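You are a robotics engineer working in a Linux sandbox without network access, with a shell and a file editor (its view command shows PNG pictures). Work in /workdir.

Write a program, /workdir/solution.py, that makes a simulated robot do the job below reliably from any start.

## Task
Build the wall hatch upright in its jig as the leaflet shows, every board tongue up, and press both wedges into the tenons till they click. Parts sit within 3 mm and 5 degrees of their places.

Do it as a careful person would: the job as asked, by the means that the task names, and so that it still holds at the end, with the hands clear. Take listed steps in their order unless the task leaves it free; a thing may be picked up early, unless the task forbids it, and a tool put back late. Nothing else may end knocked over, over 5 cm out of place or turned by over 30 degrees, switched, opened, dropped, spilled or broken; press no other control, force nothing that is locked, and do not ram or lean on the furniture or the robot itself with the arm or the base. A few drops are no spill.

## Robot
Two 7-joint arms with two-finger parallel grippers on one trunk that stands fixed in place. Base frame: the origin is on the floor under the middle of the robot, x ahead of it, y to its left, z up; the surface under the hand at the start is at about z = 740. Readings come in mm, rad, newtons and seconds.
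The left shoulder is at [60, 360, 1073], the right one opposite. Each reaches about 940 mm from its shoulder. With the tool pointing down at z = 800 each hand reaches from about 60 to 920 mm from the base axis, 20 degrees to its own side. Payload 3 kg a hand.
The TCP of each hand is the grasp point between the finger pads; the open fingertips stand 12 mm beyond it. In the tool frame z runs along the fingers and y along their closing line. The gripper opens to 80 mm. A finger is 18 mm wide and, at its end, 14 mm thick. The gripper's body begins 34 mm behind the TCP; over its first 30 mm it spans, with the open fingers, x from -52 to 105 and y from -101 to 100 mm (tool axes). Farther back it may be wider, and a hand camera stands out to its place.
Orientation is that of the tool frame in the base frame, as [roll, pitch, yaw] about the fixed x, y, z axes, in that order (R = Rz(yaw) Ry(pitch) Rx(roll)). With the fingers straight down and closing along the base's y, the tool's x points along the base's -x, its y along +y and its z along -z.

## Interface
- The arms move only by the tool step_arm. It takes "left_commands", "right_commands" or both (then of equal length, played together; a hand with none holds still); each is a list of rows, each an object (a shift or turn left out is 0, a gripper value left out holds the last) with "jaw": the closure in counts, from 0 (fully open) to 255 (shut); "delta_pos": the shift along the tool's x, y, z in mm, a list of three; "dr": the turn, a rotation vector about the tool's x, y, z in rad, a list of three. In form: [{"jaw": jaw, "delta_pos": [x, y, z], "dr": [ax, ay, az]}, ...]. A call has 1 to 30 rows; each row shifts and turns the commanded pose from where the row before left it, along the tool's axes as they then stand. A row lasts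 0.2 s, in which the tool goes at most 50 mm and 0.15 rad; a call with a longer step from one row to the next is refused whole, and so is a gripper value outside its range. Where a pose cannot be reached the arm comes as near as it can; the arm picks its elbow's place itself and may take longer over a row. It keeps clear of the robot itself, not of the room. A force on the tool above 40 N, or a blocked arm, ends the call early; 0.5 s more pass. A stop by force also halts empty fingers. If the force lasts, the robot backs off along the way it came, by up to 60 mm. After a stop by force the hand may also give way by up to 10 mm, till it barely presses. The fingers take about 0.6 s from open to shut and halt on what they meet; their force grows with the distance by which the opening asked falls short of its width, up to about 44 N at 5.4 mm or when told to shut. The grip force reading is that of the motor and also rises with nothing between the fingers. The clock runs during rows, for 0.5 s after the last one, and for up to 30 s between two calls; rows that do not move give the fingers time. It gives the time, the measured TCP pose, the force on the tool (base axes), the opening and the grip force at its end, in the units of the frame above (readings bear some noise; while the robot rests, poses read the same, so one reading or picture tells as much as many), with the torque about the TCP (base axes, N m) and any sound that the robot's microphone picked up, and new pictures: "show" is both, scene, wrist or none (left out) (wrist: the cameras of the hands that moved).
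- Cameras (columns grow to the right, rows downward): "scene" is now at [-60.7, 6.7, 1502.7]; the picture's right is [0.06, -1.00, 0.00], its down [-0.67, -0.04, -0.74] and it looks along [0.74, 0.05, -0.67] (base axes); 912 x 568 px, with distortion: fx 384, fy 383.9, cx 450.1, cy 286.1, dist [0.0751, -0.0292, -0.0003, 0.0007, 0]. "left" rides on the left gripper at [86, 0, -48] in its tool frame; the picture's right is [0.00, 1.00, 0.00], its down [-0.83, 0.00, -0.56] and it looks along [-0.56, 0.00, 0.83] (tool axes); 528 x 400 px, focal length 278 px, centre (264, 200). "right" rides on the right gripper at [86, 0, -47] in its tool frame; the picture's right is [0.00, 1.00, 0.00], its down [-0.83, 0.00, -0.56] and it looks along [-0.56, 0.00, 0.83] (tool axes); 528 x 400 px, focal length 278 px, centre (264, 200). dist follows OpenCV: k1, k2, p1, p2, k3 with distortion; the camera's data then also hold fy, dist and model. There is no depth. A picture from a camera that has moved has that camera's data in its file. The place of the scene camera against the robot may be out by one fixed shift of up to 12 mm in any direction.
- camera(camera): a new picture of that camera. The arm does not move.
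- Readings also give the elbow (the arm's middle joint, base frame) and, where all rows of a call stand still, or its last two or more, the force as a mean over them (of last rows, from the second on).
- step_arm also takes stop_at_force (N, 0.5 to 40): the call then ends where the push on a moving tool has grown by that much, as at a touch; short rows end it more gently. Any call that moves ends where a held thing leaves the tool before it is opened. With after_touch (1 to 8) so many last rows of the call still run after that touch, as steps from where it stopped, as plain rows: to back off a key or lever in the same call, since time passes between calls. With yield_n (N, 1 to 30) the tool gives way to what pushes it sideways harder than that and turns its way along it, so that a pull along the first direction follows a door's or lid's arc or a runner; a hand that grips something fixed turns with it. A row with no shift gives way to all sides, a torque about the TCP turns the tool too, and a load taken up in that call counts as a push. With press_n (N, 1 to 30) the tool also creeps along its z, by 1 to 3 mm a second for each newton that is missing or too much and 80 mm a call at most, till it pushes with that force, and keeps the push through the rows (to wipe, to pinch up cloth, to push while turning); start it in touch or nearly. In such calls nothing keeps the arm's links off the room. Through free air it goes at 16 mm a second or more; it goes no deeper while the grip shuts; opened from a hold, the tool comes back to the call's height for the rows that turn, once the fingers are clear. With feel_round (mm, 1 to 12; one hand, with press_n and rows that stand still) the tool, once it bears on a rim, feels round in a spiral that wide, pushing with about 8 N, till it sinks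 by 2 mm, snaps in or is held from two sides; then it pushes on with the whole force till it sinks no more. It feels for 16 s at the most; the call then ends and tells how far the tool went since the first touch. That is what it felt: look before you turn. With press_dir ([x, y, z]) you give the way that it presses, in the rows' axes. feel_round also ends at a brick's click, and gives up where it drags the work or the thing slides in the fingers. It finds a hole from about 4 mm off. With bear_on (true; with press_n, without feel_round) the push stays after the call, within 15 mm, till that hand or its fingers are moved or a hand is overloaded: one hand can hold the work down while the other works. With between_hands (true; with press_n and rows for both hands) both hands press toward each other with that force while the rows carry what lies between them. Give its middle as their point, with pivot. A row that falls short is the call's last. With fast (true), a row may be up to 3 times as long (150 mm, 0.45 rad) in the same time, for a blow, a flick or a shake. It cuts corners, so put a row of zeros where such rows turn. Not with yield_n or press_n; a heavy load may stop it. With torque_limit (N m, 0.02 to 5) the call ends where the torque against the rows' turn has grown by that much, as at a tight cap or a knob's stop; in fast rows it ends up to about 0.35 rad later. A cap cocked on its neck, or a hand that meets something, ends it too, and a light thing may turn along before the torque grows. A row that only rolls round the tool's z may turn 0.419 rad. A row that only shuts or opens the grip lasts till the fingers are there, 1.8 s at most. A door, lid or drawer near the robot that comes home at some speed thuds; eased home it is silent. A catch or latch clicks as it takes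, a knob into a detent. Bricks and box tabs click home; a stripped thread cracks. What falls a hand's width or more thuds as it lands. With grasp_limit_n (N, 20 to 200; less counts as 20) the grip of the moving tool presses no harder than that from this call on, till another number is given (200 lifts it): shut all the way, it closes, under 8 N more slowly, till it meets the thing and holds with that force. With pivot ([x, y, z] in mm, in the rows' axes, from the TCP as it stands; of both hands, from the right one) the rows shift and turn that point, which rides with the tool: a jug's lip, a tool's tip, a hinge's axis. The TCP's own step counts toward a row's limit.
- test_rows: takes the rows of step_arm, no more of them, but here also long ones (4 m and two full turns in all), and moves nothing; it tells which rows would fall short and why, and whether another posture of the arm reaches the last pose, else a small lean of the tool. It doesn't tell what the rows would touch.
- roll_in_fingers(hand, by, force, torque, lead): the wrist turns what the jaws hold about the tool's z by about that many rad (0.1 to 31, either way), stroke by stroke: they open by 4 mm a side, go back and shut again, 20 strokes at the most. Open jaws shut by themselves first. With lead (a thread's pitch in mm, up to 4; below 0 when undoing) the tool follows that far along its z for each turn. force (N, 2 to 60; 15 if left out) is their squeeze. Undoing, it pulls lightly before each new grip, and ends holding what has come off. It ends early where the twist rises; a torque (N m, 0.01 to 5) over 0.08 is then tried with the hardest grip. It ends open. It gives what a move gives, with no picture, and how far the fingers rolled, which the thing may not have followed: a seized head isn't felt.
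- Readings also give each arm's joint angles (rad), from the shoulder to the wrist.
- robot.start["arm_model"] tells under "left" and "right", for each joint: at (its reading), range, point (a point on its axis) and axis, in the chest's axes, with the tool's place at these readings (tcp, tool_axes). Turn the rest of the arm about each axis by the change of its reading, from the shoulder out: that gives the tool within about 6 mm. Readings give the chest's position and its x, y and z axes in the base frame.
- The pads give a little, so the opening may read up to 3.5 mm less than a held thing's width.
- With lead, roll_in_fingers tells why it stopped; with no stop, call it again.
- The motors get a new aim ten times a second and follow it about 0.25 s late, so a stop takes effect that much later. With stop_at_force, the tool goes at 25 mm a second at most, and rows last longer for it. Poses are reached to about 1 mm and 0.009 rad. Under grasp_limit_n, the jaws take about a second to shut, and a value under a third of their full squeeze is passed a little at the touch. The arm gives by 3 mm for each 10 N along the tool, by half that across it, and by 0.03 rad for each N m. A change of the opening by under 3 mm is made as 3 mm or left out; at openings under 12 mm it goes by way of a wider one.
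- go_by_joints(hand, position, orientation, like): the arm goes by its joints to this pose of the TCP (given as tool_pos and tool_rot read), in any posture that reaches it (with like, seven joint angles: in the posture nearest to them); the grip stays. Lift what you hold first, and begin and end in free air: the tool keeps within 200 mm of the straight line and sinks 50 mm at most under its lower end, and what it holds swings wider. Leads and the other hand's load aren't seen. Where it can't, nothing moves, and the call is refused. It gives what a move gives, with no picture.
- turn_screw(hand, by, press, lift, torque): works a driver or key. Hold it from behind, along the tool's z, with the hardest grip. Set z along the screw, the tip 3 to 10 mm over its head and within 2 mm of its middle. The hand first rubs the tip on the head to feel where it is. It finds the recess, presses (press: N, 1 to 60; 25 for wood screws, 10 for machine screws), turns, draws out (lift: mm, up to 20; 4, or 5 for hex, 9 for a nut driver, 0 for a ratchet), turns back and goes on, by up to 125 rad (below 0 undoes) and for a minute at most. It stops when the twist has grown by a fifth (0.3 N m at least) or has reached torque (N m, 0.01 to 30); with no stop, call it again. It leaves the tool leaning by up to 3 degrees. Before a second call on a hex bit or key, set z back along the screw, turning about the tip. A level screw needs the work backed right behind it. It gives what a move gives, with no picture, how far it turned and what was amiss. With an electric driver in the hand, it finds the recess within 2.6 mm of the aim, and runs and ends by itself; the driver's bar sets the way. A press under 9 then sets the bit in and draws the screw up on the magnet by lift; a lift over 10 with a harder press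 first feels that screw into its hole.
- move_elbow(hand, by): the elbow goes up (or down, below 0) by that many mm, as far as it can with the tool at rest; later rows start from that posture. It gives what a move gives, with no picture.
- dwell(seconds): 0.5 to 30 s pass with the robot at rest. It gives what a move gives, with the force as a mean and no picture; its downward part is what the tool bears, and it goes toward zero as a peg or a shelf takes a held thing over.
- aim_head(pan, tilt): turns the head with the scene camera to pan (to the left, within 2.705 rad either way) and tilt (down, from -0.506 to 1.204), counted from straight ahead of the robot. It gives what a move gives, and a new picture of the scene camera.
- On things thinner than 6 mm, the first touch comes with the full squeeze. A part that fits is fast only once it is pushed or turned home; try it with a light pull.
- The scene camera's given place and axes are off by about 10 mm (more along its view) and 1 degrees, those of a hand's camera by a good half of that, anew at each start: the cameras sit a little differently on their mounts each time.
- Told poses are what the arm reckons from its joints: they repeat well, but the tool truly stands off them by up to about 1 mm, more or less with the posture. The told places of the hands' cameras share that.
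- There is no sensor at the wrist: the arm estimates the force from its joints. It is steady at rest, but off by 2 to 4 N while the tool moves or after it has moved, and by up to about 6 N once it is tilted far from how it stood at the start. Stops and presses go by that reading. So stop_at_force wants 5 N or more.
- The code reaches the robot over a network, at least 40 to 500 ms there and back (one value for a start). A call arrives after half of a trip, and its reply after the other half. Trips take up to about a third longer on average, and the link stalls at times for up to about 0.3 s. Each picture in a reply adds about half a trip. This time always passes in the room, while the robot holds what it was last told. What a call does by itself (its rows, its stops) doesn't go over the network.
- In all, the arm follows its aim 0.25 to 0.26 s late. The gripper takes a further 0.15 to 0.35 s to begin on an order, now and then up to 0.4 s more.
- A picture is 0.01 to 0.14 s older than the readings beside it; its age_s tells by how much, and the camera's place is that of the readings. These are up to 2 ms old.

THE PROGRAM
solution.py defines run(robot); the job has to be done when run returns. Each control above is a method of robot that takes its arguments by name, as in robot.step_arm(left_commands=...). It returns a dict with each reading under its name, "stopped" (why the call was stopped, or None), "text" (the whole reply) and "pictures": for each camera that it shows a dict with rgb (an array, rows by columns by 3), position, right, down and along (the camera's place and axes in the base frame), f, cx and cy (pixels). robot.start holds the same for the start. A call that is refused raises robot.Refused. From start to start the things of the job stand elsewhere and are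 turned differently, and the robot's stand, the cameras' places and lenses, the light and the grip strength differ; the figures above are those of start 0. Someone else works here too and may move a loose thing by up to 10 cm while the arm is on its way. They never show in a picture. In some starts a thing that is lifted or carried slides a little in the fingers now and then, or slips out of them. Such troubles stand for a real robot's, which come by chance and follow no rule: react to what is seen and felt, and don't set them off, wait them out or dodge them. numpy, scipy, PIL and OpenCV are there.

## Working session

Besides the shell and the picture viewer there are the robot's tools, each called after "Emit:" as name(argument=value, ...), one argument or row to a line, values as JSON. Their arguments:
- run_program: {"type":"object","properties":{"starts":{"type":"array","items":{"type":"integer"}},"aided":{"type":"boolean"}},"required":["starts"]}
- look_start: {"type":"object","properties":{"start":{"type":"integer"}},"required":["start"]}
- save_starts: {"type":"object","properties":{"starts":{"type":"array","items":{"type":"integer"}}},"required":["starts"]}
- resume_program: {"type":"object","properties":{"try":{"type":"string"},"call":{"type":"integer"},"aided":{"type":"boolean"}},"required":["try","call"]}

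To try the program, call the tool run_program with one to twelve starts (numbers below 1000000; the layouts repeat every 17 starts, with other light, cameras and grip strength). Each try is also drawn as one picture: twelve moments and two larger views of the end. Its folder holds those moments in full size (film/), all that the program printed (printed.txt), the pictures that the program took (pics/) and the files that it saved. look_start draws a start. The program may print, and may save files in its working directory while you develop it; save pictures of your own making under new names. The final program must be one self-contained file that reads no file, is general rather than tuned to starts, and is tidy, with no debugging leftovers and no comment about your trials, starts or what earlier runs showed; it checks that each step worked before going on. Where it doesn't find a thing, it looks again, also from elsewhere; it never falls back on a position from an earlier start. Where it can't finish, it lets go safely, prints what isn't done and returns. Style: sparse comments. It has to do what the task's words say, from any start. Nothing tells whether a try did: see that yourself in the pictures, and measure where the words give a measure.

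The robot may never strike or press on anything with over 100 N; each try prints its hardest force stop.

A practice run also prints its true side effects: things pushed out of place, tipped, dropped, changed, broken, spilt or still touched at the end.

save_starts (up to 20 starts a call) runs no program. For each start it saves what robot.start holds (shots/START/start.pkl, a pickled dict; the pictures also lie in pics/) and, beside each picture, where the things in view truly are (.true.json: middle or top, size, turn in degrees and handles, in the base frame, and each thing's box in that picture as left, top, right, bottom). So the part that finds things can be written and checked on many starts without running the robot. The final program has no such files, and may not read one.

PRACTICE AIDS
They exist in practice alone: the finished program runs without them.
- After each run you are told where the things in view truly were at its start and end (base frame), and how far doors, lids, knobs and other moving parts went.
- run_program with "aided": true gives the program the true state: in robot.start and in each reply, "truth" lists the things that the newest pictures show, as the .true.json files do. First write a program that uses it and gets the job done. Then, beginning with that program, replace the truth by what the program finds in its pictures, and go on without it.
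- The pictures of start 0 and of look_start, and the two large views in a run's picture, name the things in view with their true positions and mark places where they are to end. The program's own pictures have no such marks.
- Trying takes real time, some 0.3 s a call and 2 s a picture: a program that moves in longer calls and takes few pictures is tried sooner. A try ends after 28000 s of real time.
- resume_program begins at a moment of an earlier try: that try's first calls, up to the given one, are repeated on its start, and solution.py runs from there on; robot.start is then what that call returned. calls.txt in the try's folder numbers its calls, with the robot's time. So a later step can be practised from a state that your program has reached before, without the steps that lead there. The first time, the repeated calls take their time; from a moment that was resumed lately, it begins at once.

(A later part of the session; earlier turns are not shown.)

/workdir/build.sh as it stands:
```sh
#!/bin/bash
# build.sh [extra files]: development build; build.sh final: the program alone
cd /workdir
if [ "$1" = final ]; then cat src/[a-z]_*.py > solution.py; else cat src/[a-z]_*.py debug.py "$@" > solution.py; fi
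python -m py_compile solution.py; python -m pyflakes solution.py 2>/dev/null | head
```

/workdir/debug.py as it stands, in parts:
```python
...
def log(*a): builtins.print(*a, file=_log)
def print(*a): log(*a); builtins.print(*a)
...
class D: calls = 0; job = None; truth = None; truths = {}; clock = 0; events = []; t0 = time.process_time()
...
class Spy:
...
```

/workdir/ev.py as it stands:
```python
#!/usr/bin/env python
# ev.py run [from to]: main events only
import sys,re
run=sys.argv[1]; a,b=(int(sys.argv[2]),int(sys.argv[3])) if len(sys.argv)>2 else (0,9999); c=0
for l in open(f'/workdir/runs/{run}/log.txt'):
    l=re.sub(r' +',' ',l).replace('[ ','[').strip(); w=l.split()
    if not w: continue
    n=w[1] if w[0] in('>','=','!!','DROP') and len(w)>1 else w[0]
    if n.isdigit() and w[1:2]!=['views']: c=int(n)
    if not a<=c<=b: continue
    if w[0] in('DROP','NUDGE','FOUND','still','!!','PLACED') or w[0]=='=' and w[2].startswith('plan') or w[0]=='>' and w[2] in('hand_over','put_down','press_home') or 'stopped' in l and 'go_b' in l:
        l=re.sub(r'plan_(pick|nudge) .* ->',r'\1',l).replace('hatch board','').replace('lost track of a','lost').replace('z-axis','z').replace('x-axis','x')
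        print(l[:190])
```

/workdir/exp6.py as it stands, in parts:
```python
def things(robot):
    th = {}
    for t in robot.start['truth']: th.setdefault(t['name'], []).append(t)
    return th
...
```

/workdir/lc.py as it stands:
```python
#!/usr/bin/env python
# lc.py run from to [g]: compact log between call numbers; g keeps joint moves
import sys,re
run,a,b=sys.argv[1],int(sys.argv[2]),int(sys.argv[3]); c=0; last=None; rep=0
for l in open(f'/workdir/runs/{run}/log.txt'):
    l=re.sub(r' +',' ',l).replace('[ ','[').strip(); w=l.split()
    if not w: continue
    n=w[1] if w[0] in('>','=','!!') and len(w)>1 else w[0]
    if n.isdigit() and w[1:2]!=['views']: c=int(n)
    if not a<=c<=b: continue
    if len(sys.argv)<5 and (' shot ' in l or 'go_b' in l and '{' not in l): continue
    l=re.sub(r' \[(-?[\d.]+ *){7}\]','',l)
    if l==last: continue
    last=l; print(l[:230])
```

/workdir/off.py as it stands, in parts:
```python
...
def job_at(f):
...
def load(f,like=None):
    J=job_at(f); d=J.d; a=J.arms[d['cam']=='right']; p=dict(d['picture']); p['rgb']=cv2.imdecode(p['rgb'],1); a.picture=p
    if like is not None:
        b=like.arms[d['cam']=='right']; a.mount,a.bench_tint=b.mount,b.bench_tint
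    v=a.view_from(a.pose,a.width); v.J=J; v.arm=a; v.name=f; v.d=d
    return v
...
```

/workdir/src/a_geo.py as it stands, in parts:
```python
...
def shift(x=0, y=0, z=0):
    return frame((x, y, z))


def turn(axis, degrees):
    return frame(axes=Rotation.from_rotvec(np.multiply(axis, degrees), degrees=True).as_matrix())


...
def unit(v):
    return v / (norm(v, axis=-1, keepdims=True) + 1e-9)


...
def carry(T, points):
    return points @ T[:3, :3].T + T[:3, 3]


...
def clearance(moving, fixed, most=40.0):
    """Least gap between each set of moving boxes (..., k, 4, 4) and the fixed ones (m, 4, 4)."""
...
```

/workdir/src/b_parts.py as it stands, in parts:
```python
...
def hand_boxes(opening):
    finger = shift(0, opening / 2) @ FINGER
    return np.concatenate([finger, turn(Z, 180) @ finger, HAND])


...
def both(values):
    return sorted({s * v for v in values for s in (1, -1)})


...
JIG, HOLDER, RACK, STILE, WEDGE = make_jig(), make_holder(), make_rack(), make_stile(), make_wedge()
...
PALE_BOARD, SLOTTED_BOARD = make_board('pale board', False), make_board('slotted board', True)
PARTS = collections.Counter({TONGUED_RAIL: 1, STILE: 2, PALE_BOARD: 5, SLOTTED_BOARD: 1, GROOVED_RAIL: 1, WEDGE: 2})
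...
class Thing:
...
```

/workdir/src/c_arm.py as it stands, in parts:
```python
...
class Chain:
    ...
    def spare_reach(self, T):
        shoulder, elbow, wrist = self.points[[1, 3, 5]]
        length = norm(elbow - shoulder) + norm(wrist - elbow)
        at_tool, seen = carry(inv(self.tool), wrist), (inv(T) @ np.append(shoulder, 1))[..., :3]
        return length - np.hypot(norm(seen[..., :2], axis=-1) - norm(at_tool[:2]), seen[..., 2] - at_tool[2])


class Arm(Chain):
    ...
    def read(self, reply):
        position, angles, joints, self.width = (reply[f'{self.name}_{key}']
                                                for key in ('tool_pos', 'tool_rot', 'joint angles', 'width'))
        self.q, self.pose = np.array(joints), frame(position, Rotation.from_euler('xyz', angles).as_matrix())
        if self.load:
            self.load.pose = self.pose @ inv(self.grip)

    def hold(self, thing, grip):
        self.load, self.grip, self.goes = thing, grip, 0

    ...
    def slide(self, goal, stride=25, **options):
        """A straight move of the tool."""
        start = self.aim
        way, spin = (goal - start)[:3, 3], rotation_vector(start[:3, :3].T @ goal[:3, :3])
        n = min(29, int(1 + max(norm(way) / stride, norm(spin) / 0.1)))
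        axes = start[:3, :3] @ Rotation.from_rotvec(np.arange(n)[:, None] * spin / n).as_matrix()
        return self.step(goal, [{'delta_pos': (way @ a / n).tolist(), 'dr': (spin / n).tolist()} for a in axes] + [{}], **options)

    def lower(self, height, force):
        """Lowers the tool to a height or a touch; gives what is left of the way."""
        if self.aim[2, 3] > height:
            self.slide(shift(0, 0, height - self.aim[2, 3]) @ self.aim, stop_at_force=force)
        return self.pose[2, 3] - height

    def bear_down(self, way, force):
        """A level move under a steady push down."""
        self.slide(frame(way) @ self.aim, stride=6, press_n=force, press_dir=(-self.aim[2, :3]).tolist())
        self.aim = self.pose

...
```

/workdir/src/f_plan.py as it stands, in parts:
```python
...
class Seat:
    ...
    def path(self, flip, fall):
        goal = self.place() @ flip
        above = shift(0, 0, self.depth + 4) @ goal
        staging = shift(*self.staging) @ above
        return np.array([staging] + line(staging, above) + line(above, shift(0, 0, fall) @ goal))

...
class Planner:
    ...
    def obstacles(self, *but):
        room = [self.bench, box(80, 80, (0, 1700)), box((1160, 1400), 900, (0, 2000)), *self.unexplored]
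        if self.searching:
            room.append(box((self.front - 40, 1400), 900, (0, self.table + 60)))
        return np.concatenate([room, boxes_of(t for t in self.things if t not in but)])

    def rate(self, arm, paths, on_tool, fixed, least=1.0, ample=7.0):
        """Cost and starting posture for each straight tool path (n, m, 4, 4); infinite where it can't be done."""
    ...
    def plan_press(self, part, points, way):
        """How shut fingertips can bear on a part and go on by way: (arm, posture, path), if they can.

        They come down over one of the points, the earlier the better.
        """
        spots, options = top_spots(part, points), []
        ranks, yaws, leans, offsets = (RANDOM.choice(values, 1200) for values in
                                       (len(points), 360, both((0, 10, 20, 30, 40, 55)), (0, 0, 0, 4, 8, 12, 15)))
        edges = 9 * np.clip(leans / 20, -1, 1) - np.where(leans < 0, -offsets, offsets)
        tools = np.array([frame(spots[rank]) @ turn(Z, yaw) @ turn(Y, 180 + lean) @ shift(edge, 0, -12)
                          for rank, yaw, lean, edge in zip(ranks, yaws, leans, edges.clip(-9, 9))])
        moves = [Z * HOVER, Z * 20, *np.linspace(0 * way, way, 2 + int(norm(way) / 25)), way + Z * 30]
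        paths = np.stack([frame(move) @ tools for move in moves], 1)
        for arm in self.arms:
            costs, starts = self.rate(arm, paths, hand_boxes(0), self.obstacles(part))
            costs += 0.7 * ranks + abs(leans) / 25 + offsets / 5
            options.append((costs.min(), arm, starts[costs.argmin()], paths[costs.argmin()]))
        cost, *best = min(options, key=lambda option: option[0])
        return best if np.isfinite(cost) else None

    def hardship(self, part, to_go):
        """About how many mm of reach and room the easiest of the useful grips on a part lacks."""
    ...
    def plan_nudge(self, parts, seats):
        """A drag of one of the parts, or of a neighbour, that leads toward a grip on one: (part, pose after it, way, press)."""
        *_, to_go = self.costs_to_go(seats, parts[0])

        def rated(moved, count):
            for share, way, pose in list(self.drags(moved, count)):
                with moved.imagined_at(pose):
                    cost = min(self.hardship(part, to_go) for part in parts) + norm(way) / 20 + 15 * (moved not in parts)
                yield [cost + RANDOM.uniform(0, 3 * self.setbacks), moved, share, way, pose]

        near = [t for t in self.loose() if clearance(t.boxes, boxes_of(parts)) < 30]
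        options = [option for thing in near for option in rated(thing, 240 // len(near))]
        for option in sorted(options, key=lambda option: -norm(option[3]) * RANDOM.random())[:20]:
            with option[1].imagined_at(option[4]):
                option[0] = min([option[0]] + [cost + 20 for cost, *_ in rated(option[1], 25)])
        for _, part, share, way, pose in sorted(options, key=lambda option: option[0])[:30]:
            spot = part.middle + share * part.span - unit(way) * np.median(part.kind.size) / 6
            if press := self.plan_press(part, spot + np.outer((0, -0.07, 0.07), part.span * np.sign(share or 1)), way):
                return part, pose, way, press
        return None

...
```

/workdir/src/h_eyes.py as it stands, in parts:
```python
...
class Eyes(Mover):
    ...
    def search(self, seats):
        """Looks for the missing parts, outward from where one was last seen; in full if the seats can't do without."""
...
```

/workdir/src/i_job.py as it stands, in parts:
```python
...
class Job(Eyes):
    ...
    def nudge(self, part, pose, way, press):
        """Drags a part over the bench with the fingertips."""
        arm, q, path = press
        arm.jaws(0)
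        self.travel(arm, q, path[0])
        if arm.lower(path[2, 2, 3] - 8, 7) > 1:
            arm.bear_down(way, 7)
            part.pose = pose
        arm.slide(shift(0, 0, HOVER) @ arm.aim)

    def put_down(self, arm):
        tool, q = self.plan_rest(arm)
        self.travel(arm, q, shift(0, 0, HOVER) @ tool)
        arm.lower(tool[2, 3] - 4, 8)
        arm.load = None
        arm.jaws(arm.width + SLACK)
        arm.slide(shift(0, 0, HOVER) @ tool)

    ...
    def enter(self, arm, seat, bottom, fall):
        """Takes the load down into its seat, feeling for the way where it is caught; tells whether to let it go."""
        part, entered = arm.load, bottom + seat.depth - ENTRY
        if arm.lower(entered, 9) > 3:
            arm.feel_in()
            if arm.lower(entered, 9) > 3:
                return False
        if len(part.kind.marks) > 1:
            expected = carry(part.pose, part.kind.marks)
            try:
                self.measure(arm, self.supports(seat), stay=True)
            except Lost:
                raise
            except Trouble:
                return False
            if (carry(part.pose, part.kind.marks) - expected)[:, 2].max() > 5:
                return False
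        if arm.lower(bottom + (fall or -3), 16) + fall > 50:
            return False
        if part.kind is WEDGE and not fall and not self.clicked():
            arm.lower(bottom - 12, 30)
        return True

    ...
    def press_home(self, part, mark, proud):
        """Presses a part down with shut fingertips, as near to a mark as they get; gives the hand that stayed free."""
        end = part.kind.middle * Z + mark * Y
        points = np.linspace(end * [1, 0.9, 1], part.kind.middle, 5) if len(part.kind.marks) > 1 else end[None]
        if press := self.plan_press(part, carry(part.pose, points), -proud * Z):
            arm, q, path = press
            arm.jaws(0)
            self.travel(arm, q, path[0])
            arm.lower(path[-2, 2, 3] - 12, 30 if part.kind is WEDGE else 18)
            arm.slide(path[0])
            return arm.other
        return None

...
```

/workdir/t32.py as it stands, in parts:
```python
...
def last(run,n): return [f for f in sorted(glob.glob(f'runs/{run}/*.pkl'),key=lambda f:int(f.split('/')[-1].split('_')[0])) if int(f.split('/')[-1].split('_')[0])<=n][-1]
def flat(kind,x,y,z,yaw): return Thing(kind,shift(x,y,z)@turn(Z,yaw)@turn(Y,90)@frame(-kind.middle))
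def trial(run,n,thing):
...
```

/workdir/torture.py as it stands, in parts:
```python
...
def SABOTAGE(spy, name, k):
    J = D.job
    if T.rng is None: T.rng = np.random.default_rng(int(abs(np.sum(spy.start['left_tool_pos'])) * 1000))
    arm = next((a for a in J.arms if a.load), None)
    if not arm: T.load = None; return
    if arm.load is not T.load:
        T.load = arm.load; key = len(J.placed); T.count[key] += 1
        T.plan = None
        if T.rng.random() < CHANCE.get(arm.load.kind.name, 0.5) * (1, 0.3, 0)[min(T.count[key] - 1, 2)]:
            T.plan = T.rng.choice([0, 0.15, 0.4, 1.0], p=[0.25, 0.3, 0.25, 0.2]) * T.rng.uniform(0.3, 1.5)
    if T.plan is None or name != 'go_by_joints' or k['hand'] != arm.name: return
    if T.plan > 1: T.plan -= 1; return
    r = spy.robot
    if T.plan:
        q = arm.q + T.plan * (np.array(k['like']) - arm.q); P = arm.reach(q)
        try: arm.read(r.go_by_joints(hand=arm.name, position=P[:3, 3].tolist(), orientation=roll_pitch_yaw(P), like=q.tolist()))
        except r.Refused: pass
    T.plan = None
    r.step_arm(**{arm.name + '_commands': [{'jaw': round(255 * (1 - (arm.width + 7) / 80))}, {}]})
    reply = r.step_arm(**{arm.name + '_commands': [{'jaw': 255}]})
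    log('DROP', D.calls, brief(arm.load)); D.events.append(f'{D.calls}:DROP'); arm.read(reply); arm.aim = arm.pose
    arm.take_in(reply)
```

```bash
cd /workdir && cat > t33.py <<'EOF'
from t32 import *
J=job_at(last('021_start2',1059)); print([(round(b[1,3]),round(b[0,3]-b[0,0])) for b in J.unexplored]); arm=J.arms[1]
print(arm.points.round(), carry(inv(arm.tool),arm.points).round())
for x in (920,940,960,980,1000,1020,1040):
    row=[]
    for yaw in (0,180):
      for lean in (20,30,40,50,60,70):
        T=shift(x,-290,752)@turn(Y,-lean)@turn(Z,yaw)@turn(Y,180)@shift(9*(1 if yaw==0 else -1),0,-12)
        cl=clearance(T@hand_boxes(0),J.obstacles())
        c,_=J.rate(arm,np.array([[shift(0,0,20)@T,T]]),hand_boxes(0),J.obstacles()[1:])
        c0,_=J.rate(arm,np.array([[shift(0,0,20)@T,T]]),hand_boxes(0),J.obstacles()[1:2])
        row.append('%d/%d:%4.0f %2.0f %s%s'%(yaw,lean,arm.spare_reach(T),cl,'ok' if np.isfinite(c[0]) else '--','k' if np.isfinite(c0[0]) else '-'))
    print(x,*row,sep=' | ')
print(T[:3,2])
EOF
export OMP_NUM_THREADS=1 OPENBLAS_NUM_THREADS=1; python t33.py
```

```text
[(-750, 888), (-650, 888), (-550, 1120), (-450, 1248), (-350, 1248), (-250, 1248), (-150, 1248), (-50, 1248), (50, 1248), (150, 1028), (250, 1032), (350, 1036), (450, 1040), (550, 1044), (650, 888), (750, 888)]
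[[  60. -360. 1073.]
 [  60. -360. 1073.]
 [  59. -360. 1389.]
 [ 141. -352. 1389.]
 [ 482. -317. 1198.]
 [ 482. -317. 1198.]
 [ 569. -308. 1091.]] [[ 510.  -52.  -83.]
 [ 510.  -52.  -83.]
 [ 510.  -52. -399.]
 [ 428.  -44. -399.]
 [  88.   -9. -207.]
 [  88.   -9. -207.]
 [   0.    0. -100.]]
920 | 0/20:   7  6 okk | 0/30:  26 -2 okk | 0/40:  36 -23 --k | 0/50:  37 -43 --k | 0/60:  29 -62 --k | 0/70:  20 -78 --- | 180/20:   7  6 okk | 180/30:  26  3 okk | 180/40:  36  0 okk | 180/50:  37 -2 --k | 180/60:  29 -14 --k | 180/70:  20 -27 --k
940 | 0/20: -13  6 --- | 0/30:   7 -2 okk | 0/40:  17 -23 okk | 0/50:  19 -43 --k | 0/60:  11 -62 --k | 0/70:   1 -78 --- | 180/20: -13  6 --- | 180/30:   7  3 okk | 180/40:  17  0 okk | 180/50:  19 -2 --k | 180/60:  11 -14 --k | 180/70:   1 -27 ---
960 | 0/20: -32  6 --- | 0/30: -13 -2 --- | 0/40:  -2 -23 --- | 0/50:   0 -43 --- | 0/60:  -7 -62 --- | 0/70: -18 -78 --- | 180/20: -32  6 --- | 180/30: -13  3 --- | 180/40:  -2  0 --- | 180/50:   0 -2 --- | 180/60:  -7 -14 --- | 180/70: -18 -27 ---
980 | 0/20: -52  6 --- | 0/30: -32 -2 --- | 0/40: -21 -23 --- | 0/50: -19 -43 --- | 0/60: -26 -62 --- | 0/70: -36 -78 --- | 180/20: -52  6 --- | 180/30: -32  3 --- | 180/40: -21  0 --- | 180/50: -19 -2 --- | 180/60: -26 -14 --- | 180/70: -36 -27 ---
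1000 | 0/20: -72  6 --- | 0/30: -51 -2 --- | 0/40: -40 -23 --- | 0/50: -37 -43 --- | 0/60: -44 -62 --- | 0/70: -55 -78 --- | 180/20: -72  6 --- | 180/30: -51  3 --- | 180/40: -40  0 --- | 180/50: -37 -2 --- | 180/60: -44 -14 --- | 180/70: -55 -27 ---
1020 | 0/20: -91  6 --- | 0/30: -71 -2 --- | 0/40: -59 -23 --- | 0/50: -56 -43 --- | 0/60: -63 -62 --- | 0/70: -74 -78 --- | 180/20: -91  6 --- | 180/30: -71  3 --- | 180/40: -59  0 --- | 180/50: -56 -2 --- | 180/60: -63 -14 --- | 180/70: -74 -27 ---
1040 | 0/20:-111  6 --- | 0/30: -90 -2 --- | 0/40: -78 -23 --- | 0/50: -75 -43 --- | 0/60: -81 -62 --- | 0/70: -93 -78 --- | 180/20:-111  6 --- | 180/30: -90  3 --- | 180/40: -78  0 --- | 180/50: -75 -2 --- | 180/60: -81 -14 --- | 180/70: -93 -27 ---
[ 0.94  0.   -0.34]
```

```bash
cd /workdir && python - <<'EOF'
def sub(f,a,b):
    s=open(f).read(); assert s.count(a)==1,(f,a,s.count(a)); open(f,'w').write(s.replace(a,b))
sub('src/f_plan.py','''            spot = part.middle + share * part.span - unit(way) * np.median(part.kind.size) / 6
            if press := self.plan_press(part, spot + np.outer((0, -0.07, 0.07), part.span * np.sign(share or 1)), way):
''','''            asides = np.array([-unit(way), X * 0, -2 * X]) * np.median(part.kind.size) / 6
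            if press := self.plan_press(part, part.middle + share * part.span + asides, way):
''')
EOF
ls shots | tr '\n' ' '
cat > mkresume.py <<'EOF'
#!/usr/bin/env python
# mkresume.py RUN CALL: writes resume.py, which restores the job as it was at that camera call
import sys,pickle,glob,zlib,base64,re,numpy as np
run,n=sys.argv[1],int(sys.argv[2]); start=int(re.search(r'start(\d+)',run)[1])
d=pickle.load(open(glob.glob(f'runs/{run}/{n:03d}_*.pkl')[0],'rb')); d.pop('picture'); d.pop('truth')
s=pickle.load(open(f'shots/{start}/start.pkl','rb'))
for p in s['pictures'].values(): p['rgb']=np.zeros_like(p['rgb'])
blob=base64.b64encode(zlib.compress(pickle.dumps((s,d)))).decode()
open('resume.py','w').write(f'''
import zlib, base64
START, STATE = pickle.loads(zlib.decompress(base64.b64decode("{blob}")))
_spy_init = Spy.__init__
def spy_init(s, robot): _spy_init(s, robot); s.start = START; D.calls = {n}
Spy.__init__ = spy_init
def survey(J):
    d = STATE; names = {{k.name: k for k in [JIG, HOLDER, RACK, *PARTS]}}
    J.things = [Thing(names[n], p) for n, p in d['things']]; J.jig = J.things[0]; J.searching = False
    J.last_seen = np.array(d['arms'][d['cam']]['pose'][:3, 3] * [1, 1, 0] + [100, 0, 750])
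    for k in ('front', 'table', 'unexplored', 'sides'): setattr(J, k, d[k])
    J.placed.update({{n: J.things[i] for n, i in d['placed'].items()}})
    reply = J.robot.dwell(seconds=0.5)
    for a in J.arms:
        s = d['arms'][a.name]; a.read(reply); a.aim, a.mount, a.bench_tint = a.pose, s['mount'], s['tint']
        if s['load'] is not None: a.hold(J.things[s['load']], inv(J.things[s['load']].pose) @ a.pose)
Job.survey = survey
''')
EOF
chmod +x mkresume.py; ls runs/021_start2/8[0-3]?_*.pkl; ./lc.py 021_start2 815 832 | cut -c1-150 | grep -v views;  sed -n 818,822p runs/021_start2/calls.txt; grep -c DROP runs/021_start2/log.txt
```

```text
0 1 10 11 12 13 14 15 16 2 3 4 5 6 7 8 9 runs/021_start2/803_left.pkl
runs/021_start2/808_left.pkl
runs/021_start2/812_right.pkl
runs/021_start2/813_left.pkl
runs/021_start2/821_left.pkl
runs/021_start2/825_right.pkl
runs/021_start2/827_right.pkl
runs/021_start2/829_right.pkl
runs/021_start2/831_right.pkl
runs/021_start2/833_right.pkl
runs/021_start2/835_right.pkl
runs/021_start2/837_right.pkl
runs/021_start2/839_right.pkl
815 1591.9 r step [785.4, -12.9, 957.9] w 23.2 [0.8, -2.5, 1.1]
816 1593.5 r step [785.1, -13.4, 1035.9] w 23.2 [-2.0, -2.3, -1.9]
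> 816 confirm board 5 slotted board[785.3 0.2 948.3] left
> 816 locate_seated slotted board[785.3 0.2 948.3] [stile[785.1 112.2 894.7] stile[784.9 -112.2 894.8]] left 1
PLACED board 5 cpu 331
> 821 pick [board 6]
= 821 plan_pick [pale board[937.7 -198.9 744.2]] [board 6] -> None
= 821 plan_nudge [pale board[937.7 -198.9 744.2]] [board 6] -> None
= 821 plan_pick [pale board[937.7 -198.9 744.2]] [board 6] -3.0 -> None
!! 821 pick Lost lost track of a pale board
> 821 search [board 6]
> 821 look_round 330
824 1612.3 r step [872.0, -239.7, 990.2] w 79.9 [-1.9, -1.6, 0.4]
FOUND pale board[934. -199.8 746.7] z-axis x-axis ('pale hatch board', [937.0, -199.0, 746.0], -83.0, 90)
> 831 pick [board 6]
= 831 plan_pick [pale board[934. -199.8 746.7]] [board 6] -> None
= 831 plan_nudge [pale board[934. -199.8 746.7]] [board 6] -> None
= 831 plan_pick [pale board[934. -199.8 746.7]] [board 6] -3.0 -> None
!! 831 pick Lost lost track of a pale board
> 831 search [board 6]
> 831 look_round 330
818 1548.0 s go_by_joints
819 1550.2 s go_by_joints
820 1551.3 s go_by_joints
821 1552.8 s step_arm
822 1552.9 s camera
12
```

```bash
cd /workdir && cat >> mkresume.py <<'EOF'
clock=None
for l in open(f'runs/{run}/log.txt'):
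    w=l.split()
    if len(w)>2 and w[0].isdigit() and w[1]!='views':
        if w[1]!='shot': clock,k=float(w[1]),int(w[0])
        if int(w[0])==n: break
rows=[l.split() for l in open(f'runs/{run}/calls.txt')]
i=min(range(len(rows)),key=lambda i:abs(float(rows[i][1])-clock)+(rows[i][3]=='camera'))
print('resume at',rows[i+n-k])
EOF
./mkresume.py 021_start2 831; sed -i "s/^CHANCE = .*/CHANCE = {'wedge': 0.9, 'pale board': 0.0, 'slotted board': 0.0, 'grooved rail': 0.9}/" torture.py; ./build.sh torture.py resume.py
```

```text
resume at ['859', '1620.0', 's', 'camera']
```

Emit:
resume_program(
  try="021_start2",
  call=859,
  aided=true,
)

```text
start 2: the program ran to its end; ended at 2760 s after 517 calls; force stops 3, the hardest at 40 N; side effects: none; picture: runs/022_start2/film.png
truly, at the start (base frame, mm): tongued rail middle [792.0, 208.0, 760.0], turned -3.0 degrees; grooved rail middle [812.0, 453.0, 757.0], turned 14.0 degrees; grooved stile middle [785.0, 274.0, 753.0], turned -90.0 degrees; grooved stile middle [832.0, 360.0, 753.0], turned -85.0 degrees; pale hatch board middle [645.0, -305.0, 769.0], turned -90.0 degrees; pale hatch board middle [695.0, -305.0, 769.0], turned -90.0 degrees; pale hatch board middle [795.0, -305.0, 769.0], turned -90.0 degrees; pale hatch board middle [845.0, -305.0, 769.0], turned -90.0 degrees; slotted hatch board middle [745.0, -305.0, 769.0], turned -90.0 degrees; pale hatch board middle [895.0, -305.0, 769.0], turned -90.0 degrees; tenon wedge middle [660.0, 25.0, 765.0], turned -90.0 degrees; tenon wedge middle [660.0, -25.0, 765.0], turned -90.0 degrees
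truly, at the end (base frame, mm): tongued rail middle [785.0, 0.0, 772.0], turned -90.0 degrees; grooved rail middle [808.0, 471.0, 757.0], turned 6.0 degrees; grooved stile middle [785.0, 266.0, 753.0], turned -89.0 degrees; grooved stile middle [775.0, 327.0, 775.0], turned -89.0 degrees; pale hatch board middle [701.0, 0.0, 746.0], turned 91.0 degrees; pale hatch board middle [630.0, -339.0, 766.0], turned -79.0 degrees; pale hatch board middle [849.0, 5.0, 753.0], turned 90.0 degrees; pale hatch board middle [866.0, 7.0, 759.0], turned -102.0 degrees; slotted hatch board middle [900.0, -29.0, 751.0], turned 77.0 degrees; pale hatch board middle [955.0, -173.0, 746.0], turned -82.0 degrees; tenon wedge middle [660.0, 25.0, 765.0], turned -90.0 degrees; tenon wedge middle [660.0, -25.0, 765.0], turned -90.0 degrees
Stopped, gave up on the board 6: lost track of a pale board. Not done: board 6, top rail, left wedge, right wedge.
calls 1348 clock 2759.9 cpu 395 898:locate_seated:lost pale board; 1080:locate_seated:lost pale board
```

View /workdir/runs/022_start2/film.png

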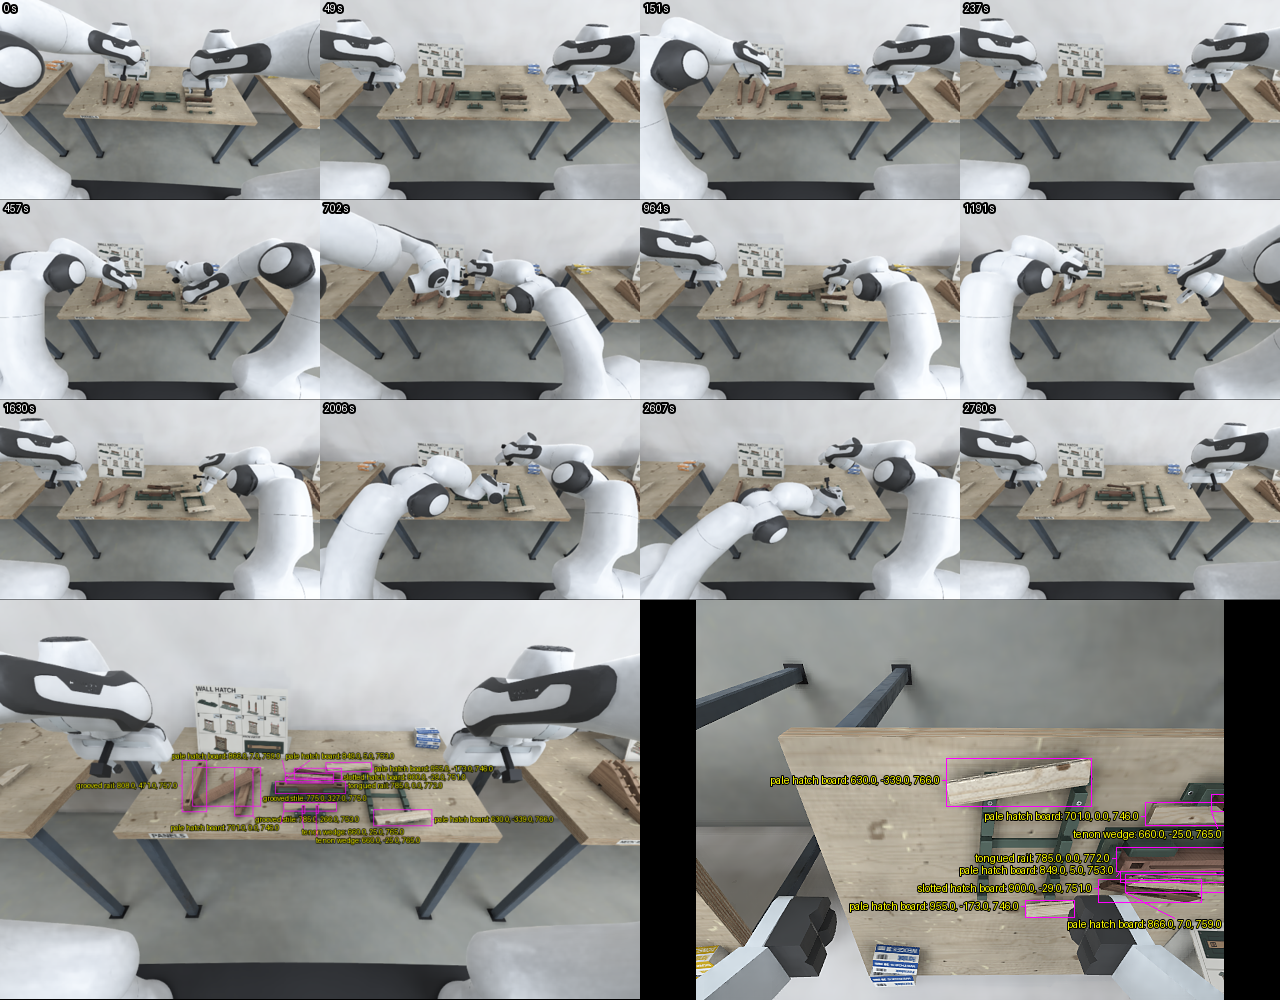

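```bash
cd /workdir; ./ev.py 022_start2 | cut -c1-200 | head -60
```

```text
FOUND pale board[787.6 -307.3 767.7] span [-0.13 0.99 0. ] up [1. 0. -0.] ('pale ', [786.0, -307.0, 766.0], -83.0, 90)
= 841 pick [pale board[787.6 -307.3 767.7] right 303 0 ..5]
> 852 hand_over right [board 6]
!! 898 locate_seated Lost lost pale board
FOUND pale board[849.9 5.4 752.2] span [0. -1. -0.] up [-0.94 -0. 0.35] ('pale ', [848.0, 5.0, 753.0], 90.0, 67)
= 920 pick None
= 920 pick None
= 920 nudge None
FOUND pale board[950.4 -144.8 744.1] span [0.13 -0.99 -0. ] up [-1. -0. 0.] ('pale ', [947.0, -145.0, 746.0], -83.0, 90)
= 942 pick None
= 942 nudge None
FOUND pale board[942.5 -146.1 752.2] span [0.13 -0.99 0. ] up [1. 0. 0.] ('pale ', [947.0, -145.0, 746.0], -83.0, 90)
= 961 pick None
= 961 pick None
= 961 nudge None
FOUND pale board[943. -146.9 750.9] span [0.13 -0.99 0. ] up [1. 0. -0.] ('pale ', [947.0, -145.0, 746.0], -83.0, 90)
= 983 pick None
= 983 nudge [pale board[943. -146.9 750.9] [911.6 -194.8 750.9] [-24.3 -48.6 0. ] [right . .]]
NUDGE from [943. -147. 751.] [0.13 -0.99 0. ] press [935. -229. 767.] [0.63 0.13 -0.77] way [-24. -49. 0.] to [930. -195. 751.] [-0. -1. 0.]
FOUND pale board[949.3 -145.7 746.3] span [-0.13 0.99 0.01] up [1. 0.01 -0. ] ('pale ', [947.0, -145.0, 746.0], -83.0, 90)
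= 1005 pick None
= 1005 pick None
= 1005 nudge None
FOUND pale board[837.8 -255. 764.9] span [0.02 0.98 0.18] up [-0.98 0.18 0. ] ('pale ', [841.0, -255.0, 764.0], -91.0, 90)
= 1020 pick [pale board[837.8 -255. 764.9] right 375 0 ..5]
> 1029 hand_over right [board 6]
!! 1080 locate_seated Lost lost pale board
FOUND pale board[948.9 -144.8 748. ] span [-0.11 0.99 -0.02] up [1. -0.02 0. ] ('pale ', [948.0, -145.0, 746.0], -83.0, 90)
= 1104 pick None
= 1104 pick None
= 1104 nudge [pale board[948.9 -144.8 748. ] [972.7 -345.1 748. ] [-0. -201.5 0. ] [right . .]]
NUDGE from [949. -145. 748.] [-0.11 0.99 -0.02] press [934. -228. 761.] [0.63 0.12 -0.77] way [-0. -202. 0.] to [955. -346. 748.] [-0.04 1. -0.02]
FOUND pale board[952.2 -148. 746.4] span [0.14 -0.99 -0. ] up [-1. -0. 0.] ('pale ', [950.0, -148.0, 746.0], -82.0, 90)
= 1124 pick None
= 1124 nudge None
FOUND pale board[952.8 -147.5 746.4] span [-0.14 0.99 -0. ] up [1. -0. 0.] ('pale ', [950.0, -148.0, 746.0], -82.0, 90)
= 1140 pick None
= 1140 pick None
= 1140 nudge None
FOUND pale board[952.7 -147.9 746.2] span [0.14 -0.99 -0. ] up [-1. -0. 0.] ('pale ', [950.0, -148.0, 746.0], -82.0, 90)
= 1159 pick None
= 1159 nudge None
FOUND pale board[946.2 -150.1 751.3] span [0.14 -0.99 0. ] up [1. 0. -0.] ('pale ', [950.0, -148.0, 746.0], -82.0, 90)
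= 1179 pick None
= 1179 pick None
= 1179 nudge None
FOUND pale board[952.6 -148.1 746.2] span [0.14 -0.99 0. ] up [-1. 0. 0.] ('pale ', [950.0, -148.0, 746.0], -82.0, 90)
= 1200 pick None
= 1200 nudge None
FOUND pale board[952.8 -148. 746.2] span [0.14 -0.99 -0. ] up [-1. -0. 0.] ('pale ', [950.0, -148.0, 746.0], -82.0, 90)
= 1215 pick None
= 1215 pick None
= 1215 nudge None
FOUND pale board[952.3 -148.7 746.9] span [0.14 -0.99 0. ] up [-1. 0. -0.] ('pale ', [950.0, -148.0, 746.0], -82.0, 90)
= 1229 pick None
= 1229 nudge None
FOUND pale board[947.2 -150. 750.5] span [0.14 -0.99 0. ] up [1. 0. 0.] ('pale ', [950.0, -148.0, 746.0], -82.0, 90)
= 1242 pick None
= 1242 pick None
= 1242 nudge None
```

```bash
cd /workdir && ./lc.py 022_start2 983 995 | cut -c1-260 | grep -v views; ./lc.py 022_start2 1104 1114 | cut -c1-330 | grep -v views; ./ev.py 022_start2 1242 1400| grep -v None | cut -c1-200; ./lc.py 022_start2 1243 1400 | grep -A7 NUDGE | cut -c1-260
```

```text
FOUND pale board[943. -146.9 750.9] span up [1. 0. -0.] ('pale hatch board', [947.0, -145.0, 746.0], -83.0, 90)
= 983 plan_pick [pale board[943. -146.9 750.9]] [board 6] 1.0 -> None
= 983 plan_nudge [pale board[943. -146.9 750.9]] [board 6] -> [pale board[943. -146.9 750.9] [right . .]]
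NUDGE from press way to [-0. -1. 0.]
> 983 nudge pale board[943. -146.9 750.9] [right . .]
984 1933.5 r step [852.6, -207.7, 981.9] w 0.0 [-1.1, -0.9, -2.6] {'stops so far': '1, the hardest at 40 N'}
985 1937.0 r go_b [878.1, -231.9, 930.1] w 0.0 [-3.1, -0.4, -0.1] {'stops so far': '1, the hardest at 40 N'}
986 1939.5 r go_b [899.6, -252.6, 881.6] w 0.0 [0.3, 0.7, 1.9] {'stops so far': '1, the hardest at 40 N'}
987 1942.0 r go_b [921.9, -243.8, 851.0] w 0.0 [-1.4, -1.3, 1.0] {'stops so far': '1, the hardest at 40 N'}
988 1944.4 r go_b [934.9, -229.2, 821.9] w 0.0 [-2.0, -0.4, 0.3] {'stops so far': '1, the hardest at 40 N'}
989 1947.6 r step [935.1, -229.0, 769.6] w 0.0 [-0.2, -0.1, 1.4] {'stops so far': '1, the hardest at 40 N', 'stopped in row 3 (right hand)': "the force on the tool changed by as much as was asked; the commanded pose now lies on th
= 989 lower right 759.0 7 -> 10.6
990 1950.4 r step [911.1, -278.5, 764.1] w 0.0 [0.1, 2.2, 2.8] {'stops so far': '1, the hardest at 40 N'}
991 1951.8 r step [909.8, -278.4, 816.7] w 0.0 [-2.2, 1.4, -1.5] {'stops so far': '1, the hardest at 40 N'}
> 991 search [board 6]
> 991 look_round 330
992 1954.5 r go_b [889.8, -272.7, 928.3] w 0.0 [-1.1, -1.8, -0.6] {'stops so far': '1, the hardest at 40 N'}
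993 1955.8 r go_b [843.0, -223.9, 985.6] w 0.0 [-0.4, -0.6, 0.0] {'stops so far': '1, the hardest at 40 N'}
994 1957.5 r step [843.4, -223.1, 985.8] w 79.9 [-0.8, -0.3, -0.9] {'stops so far': '1, the hardest at 40 N'}
FOUND pale board[948.9 -144.8 748. ] span up ('pale hatch board', [948.0, -145.0, 746.0], -83.0, 90)
= 1104 plan_pick [pale board[948.9 -144.8 748. ]] [board 6] 1.0 -> None
= 1104 plan_pick [pale board[948.9 -144.8 748. ]] [board 6] -3.0 -> None
= 1104 plan_nudge [pale board[948.9 -144.8 748. ]] [board 6] -> [pale board[948.9 -144.8 748. ] [right . .]]
NUDGE from press way to
> 1104 nudge pale board[948.9 -144.8 748. ] [right . .]
1105 2179.6 r step [734.4, -14.5, 990.3] w 0.0 [-1.8, -0.3, 0.0] {'stops so far': '1, the hardest at 40 N'}
1106 2181.3 r go_b [773.7, -38.6, 1124.4] w 0.0 [-2.3, 0.1, 0.3] {'stops so far': '1, the hardest at 40 N'}
1107 2183.8 r go_b [965.4, -293.3, 969.3] w 0.0 [-2.9, 1.0, 1.2] {'stops so far': '1, the hardest at 40 N'}
1108 2185.1 r go_b [934.1, -227.8, 815.3] w 0.0 [-1.8, -1.5, 0.4] {'stops so far': '1, the hardest at 40 N'}
1109 2188.5 r step [934.9, -228.5, 759.8] w 0.0 [-2.2, 1.6, 1.1] {'stops so far': '1, the hardest at 40 N', 'stopped in row 4 (right hand)': "the force on the tool changed by as much as was asked; the commanded pose now lies on th
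= 1109 lower right 752.9 7 -> 6.9
1110 2191.5 r step [935.6, -295.6, 754.5] w 9.7 [-3.0, 0.6, 3.5] {'stops so far': '2, the hardest at 40 N', 'stopped in row 12 (right hand)': 'the force on the tool passed its limit at 40 N (the readings are from after the stop); 
1111 2192.9 r step [935.5, -294.6, 808.7] w 0.0 [-2.8, -0.4, 0.9] {'stops so far': '2, the hardest at 40 N'}
> 1111 search [board 6]
> 1111 look_round 330
1112 2195.0 r go_b [860.1, -350.2, 991.6] w 0.0 [-1.8, -1.2, 0.2] {'stops so far': '2, the hardest at 40 N'}
1113 2196.6 r step [860.3, -350.6, 992.0] w 79.9 [-2.6, -2.2, 1.1] {'stops so far': '2, the hardest at 40 N'}
FOUND pale board[947.2 -150. 750.5] span [0.14 -0.99 0. ] up [1. 0. 0.] ('pale ', [950.0, -148.0, 746.0], -82.0, 90)
FOUND pale board[953.1 -147.7 745.6] span [-0.14 0.99 -0. ] up [1. -0. -0.] ('pale ', [950.0, -148.0, 746.0], -82.0, 90)
FOUND pale board[952.6 -148. 746.2] span [0.14 -0.99 -0. ] up [-1. -0. -0.] ('pale ', [950.0, -148.0, 746.0], -82.0, 90)
FOUND pale board[952.5 -147.7 746.9] span [-0.14 0.99 0. ] up [1. 0. -0.] ('pale ', [950.0, -148.0, 746.0], -82.0, 90)
FOUND pale board[946.1 -147.7 751.4] span [-0.14 0.99 -0. ] up [-1. -0. 0.] ('pale ', [950.0, -148.0, 746.0], -82.0, 90)
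= 1318 nudge [pale board[946.1 -147.7 751.4] [935.7 -387.5 751.4] [-0. -239.7 0. ] [right . .]]
NUDGE from [946. -148. 751.] [-0.14 0.99 -0. ] press [935. -228. 765.] [0.64 -0.04 -0.77] way [-0. -240. 0.] to [954. -387. 751.] [-0.04 1. -0. ]
FOUND pale board[957. -172.6 745.9] span [0.14 -0.99 -0. ] up [-1. -0. 0.] ('pale ', [955.0, -173.0, 746.0], -82.0, 90)
FOUND pale board[956.4 -173.7 746.7] span [-0.14 0.99 0. ] up [1. 0. -0.] ('pale ', [955.0, -173.0, 746.0], -82.0, 90)
NUDGE from press way to
> 1318 nudge pale board[946.1 -147.7 751.4] [right . .]
1319 2683.9 r step [861.5, -266.8, 961.3] w 0.0 [-1.4, -2.2, -1.0] {'stops so far': '2, the hardest at 40 N'}
1320 2688.1 l go_b [695.2, -162.7, 948.6] w 79.9 [-0.8, 0.8, -1.4] {'stops so far': '2, the hardest at 40 N'}
1321 2691.1 l go_b [613.1, 229.5, 1044.7] w 79.9 [0.1, -0.4, 1.1] {'stops so far': '2, the hardest at 40 N'}
1322 2692.8 l go_b [502.0, 430.3, 1070.3] w 79.9 [1.9, 0.9, -0.8] {'stops so far': '2, the hardest at 40 N'}
1323 2696.9 r go_b [898.1, -342.6, 844.3] w 0.0 [-0.6, -0.9, -0.6] {'stops so far': '2, the hardest at 40 N'}
1324 2700.3 r go_b [937.6, -322.6, 804.2] w 0.0 [-2.9, -2.1, 0.5] {'stops so far': '2, the hardest at 40 N'}
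```

```bash
cd /workdir && python - <<'EOF'
def sub(f,a,b):
    s=open(f).read(); assert s.count(a)==1,(f,a,s.count(a)); open(f,'w').write(s.replace(a,b))
sub('src/f_plan.py','''        edges = 9 * np.clip(leans / 20, -1, 1) - np.where(leans < 0, -offsets, offsets)
''','''        edges = 9 * np.clip(leans / 20, -1, 1) - np.where(leans < 0, -offsets, offsets) * (abs(leans) < 15)
''')
sub('src/f_plan.py','both((0, 10, 20, 30, 40, 55))','both((0, 10, 20, 30, 38, 45))')
sub('src/c_arm.py','''    def lower(self, height, force):
        """Lowers the tool to a height or a touch; gives what is left of the way."""
        if self.aim[2, 3] > height:
            self.slide(shift(0, 0, height - self.aim[2, 3]) @ self.aim, stop_at_force=force)''','''    def lower(self, height, force, stride=25):
        """Lowers the tool to a height or a touch; gives what is left of the way."""
        if self.aim[2, 3] > height:
            self.slide(shift(0, 0, height - self.aim[2, 3]) @ self.aim, stride, stop_at_force=force)''')
sub('src/i_job.py','''        if arm.lower(path[2, 2, 3] - 8, 7) > 1:
            arm.bear_down(way, 7)''','''        if arm.lower(path[2, 2, 3] - 10, 9, stride=2) > 1:
            arm.bear_down(way, 8)''')
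sub('src/i_job.py','''30 if part.kind is WEDGE else 18)''','''30 if part.kind is WEDGE else 18, stride=2)''')
sub('src/i_job.py','''arm.lower(bottom - 12, 30)''','''arm.lower(bottom - 12, 30, stride=1)''')
sub('src/i_job.py','''arm.lower(tool[2, 3] - 4, 8)''','''arm.lower(tool[2, 3] - 4, 8, stride=2)''')
EOF
sed -i "s/^CHANCE = .*/CHANCE = {'wedge': 0.85, 'pale board': 0.3, 'slotted board': 0.3, 'grooved rail': 0.6, 'stile': 0.1, 'tongued rail': 0.1}/; s/p=\[0.25, 0.3, 0.25, 0.2\]/p=[0.5, 0.2, 0.15, 0.15]/" torture.py
export OMP_NUM_THREADS=1 OPENBLAS_NUM_THREADS=1; python t32.py 2>&1 | cut -c1-170; ./build.sh torture.py
```

```text
== 021_start2 [ 956. -242.  746.] [-0.1   0.99  0.  ] 612.0 [-540.  540.]
  hardship 152 drag pale board [  -0. -244.    0.] press [ 942. -242.  767.] [ 0.71  0.02 -0.71] -> [ 956. -486.  746.] [-0.1   0.99  0.  ] 6.1s
  hardship 132 drag pale board [-135.    0.    0.] press [ 942. -486.  767.] [ 0.71 -0.   -0.71] -> [ 821. -486.  746.] [-0.1   0.99  0.  ] 5.7s
  pick right 0 hardship 1
== 021_start2 [ 934. -199.  746.] [-0.12  0.99  0.  ] 612.0 [-540.  540.]
  hardship 136 drag pale board [-12.  -9.   0.] press [ 942. -280.  767.] [ 0.7   0.1  -0.71] -> [ 927. -208.  746.] [-0.06  1.    0.  ] 7.0s
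  hardship 124 drag pale board [ -0. -16.   0.] press [ 932. -283.  767.] [ 0.58 -0.2  -0.79] -> [ 927. -223.  746.] [-0.05  1.    0.  ] 6.9s
  hardship 123 drag pale board [ -0. -16.   0.] press [ 932. -299.  767.] [ 0.61 -0.08 -0.79] -> [ 928. -239.  746.] [-0.05  1.    0.  ] 6.5s
  hardship 122 drag pale board [ -0. -15.   0.] press [ 932. -315.  767.] [ 0.58 -0.21 -0.79] -> [ 928. -255.  746.] [-0.05  1.    0.  ] 6.7s
  hardship 121 drag pale board [ -0. -29.   0.] press [ 932. -336.  767.] [ 0.61  0.03 -0.79] -> [ 929. -284.  746.] [-0.04  1.    0.  ] 6.2s
== 021_start2 [ 985. -291.  746.] [0. 1. 0.] 612.0 [-540.  540.]
  none
  none
  none
  none
  none
== 021_start2 [1020. -291.  746.] [0. 1. 0.] 612.0 [-540.  540.]
  none
  none
  none
  none
  none
== 021_start2 [ 890. -300.  765.] [0. 1. 0.] 612.0 [-540.  540.]
  pick right 11 hardship 76
== 021_start5 [ 898. -188.  746.] [-0.98 -0.19  0.  ] 612.0 [-540.  536.]
  hardship 108 drag slotted board [-124.   18.    0.] press [ 825. -200.  766.] [ 0.06  0.34 -0.94] -> [ 776. -182.  746.] [-1.   -0.04  0.  ] 6.2s
  pick right 0 hardship 1
== 021_start1 [ 703. -289.  766.] [0. 1. 0.] 612.0 [-536.  540.]
  hardship 39 drag pale board [-38.   0.   0.] press [ 709. -371.  785.] [ 0. -0. -1.] -> [ 680. -290.  766.] [0.18 0.98 0.  ] 6.9s
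  pick right 0 hardship 0
```

```bash
cd /workdir && python - <<'EOF'
def sub(f,a,b):
    s=open(f).read(); assert s.count(a)==1,(f,a,s.count(a)); open(f,'w').write(s.replace(a,b))
sub('src/f_plan.py','''                    cost = min(self.hardship(part, to_go) for part in parts) + norm(way) / 20 + 15 * (moved not in parts)
''','''                    left = min(self.hardship(part, to_go) for part in parts)
                cost = left * (1 - norm(way) / 1200) + norm(way) / 30 + 15 * (moved not in parts)
''')
EOF
export OMP_NUM_THREADS=1 OPENBLAS_NUM_THREADS=1; python - <<'EOF' | cut -c1-170
from t32 import *
trial('021_start2',1059,flat(PALE_BOARD,934,-199,746,7))
trial('021_start2',1059,flat(PALE_BOARD,947,-145,746,7))
EOF
./build.sh torture.py
```

```text
== 021_start2 [ 934. -199.  746.] [-0.12  0.99  0.  ] 612.0 [-540.  540.]
  hardship 136 drag pale board [  -0. -227.    0.] press [ 932. -280.  767.] [ 0.55 -0.27 -0.79] -> [ 941. -426.  746.] [-0.04  1.    0.  ] 7.1s
  hardship 129 drag pale board [ -9. 217.   0.] press [ 939. -432.  767.] [ 0.7   0.09 -0.71] -> [ 932. -209.  746.] [-0.04  1.    0.  ] 6.3s
  hardship 128 drag pale board [  11. -272.    0.] press [ 930. -203.  767.] [ 0.7   0.09 -0.71] -> [ 943. -481.  746.] [-0.04  1.    0.  ] 6.1s
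  hardship 129 drag pale board [-51. -19.   0.] press [ 929. -481.  767.] [ 0.71 -0.   -0.71] -> [ 892. -500.  746.] [-0.04  1.    0.  ] 6.0s
  hardship 78 drag pale board [-85.  14.   0.] press [ 900. -502.  767.] [ 0.45 -0.22 -0.87] -> [ 807. -486.  746.] [-0.04  1.    0.  ] 5.1s
== 021_start2 [ 947. -145.  746.] [-0.12  0.99  0.  ] 612.0 [-540.  540.]
  none
  none
  none
  none
  none
```

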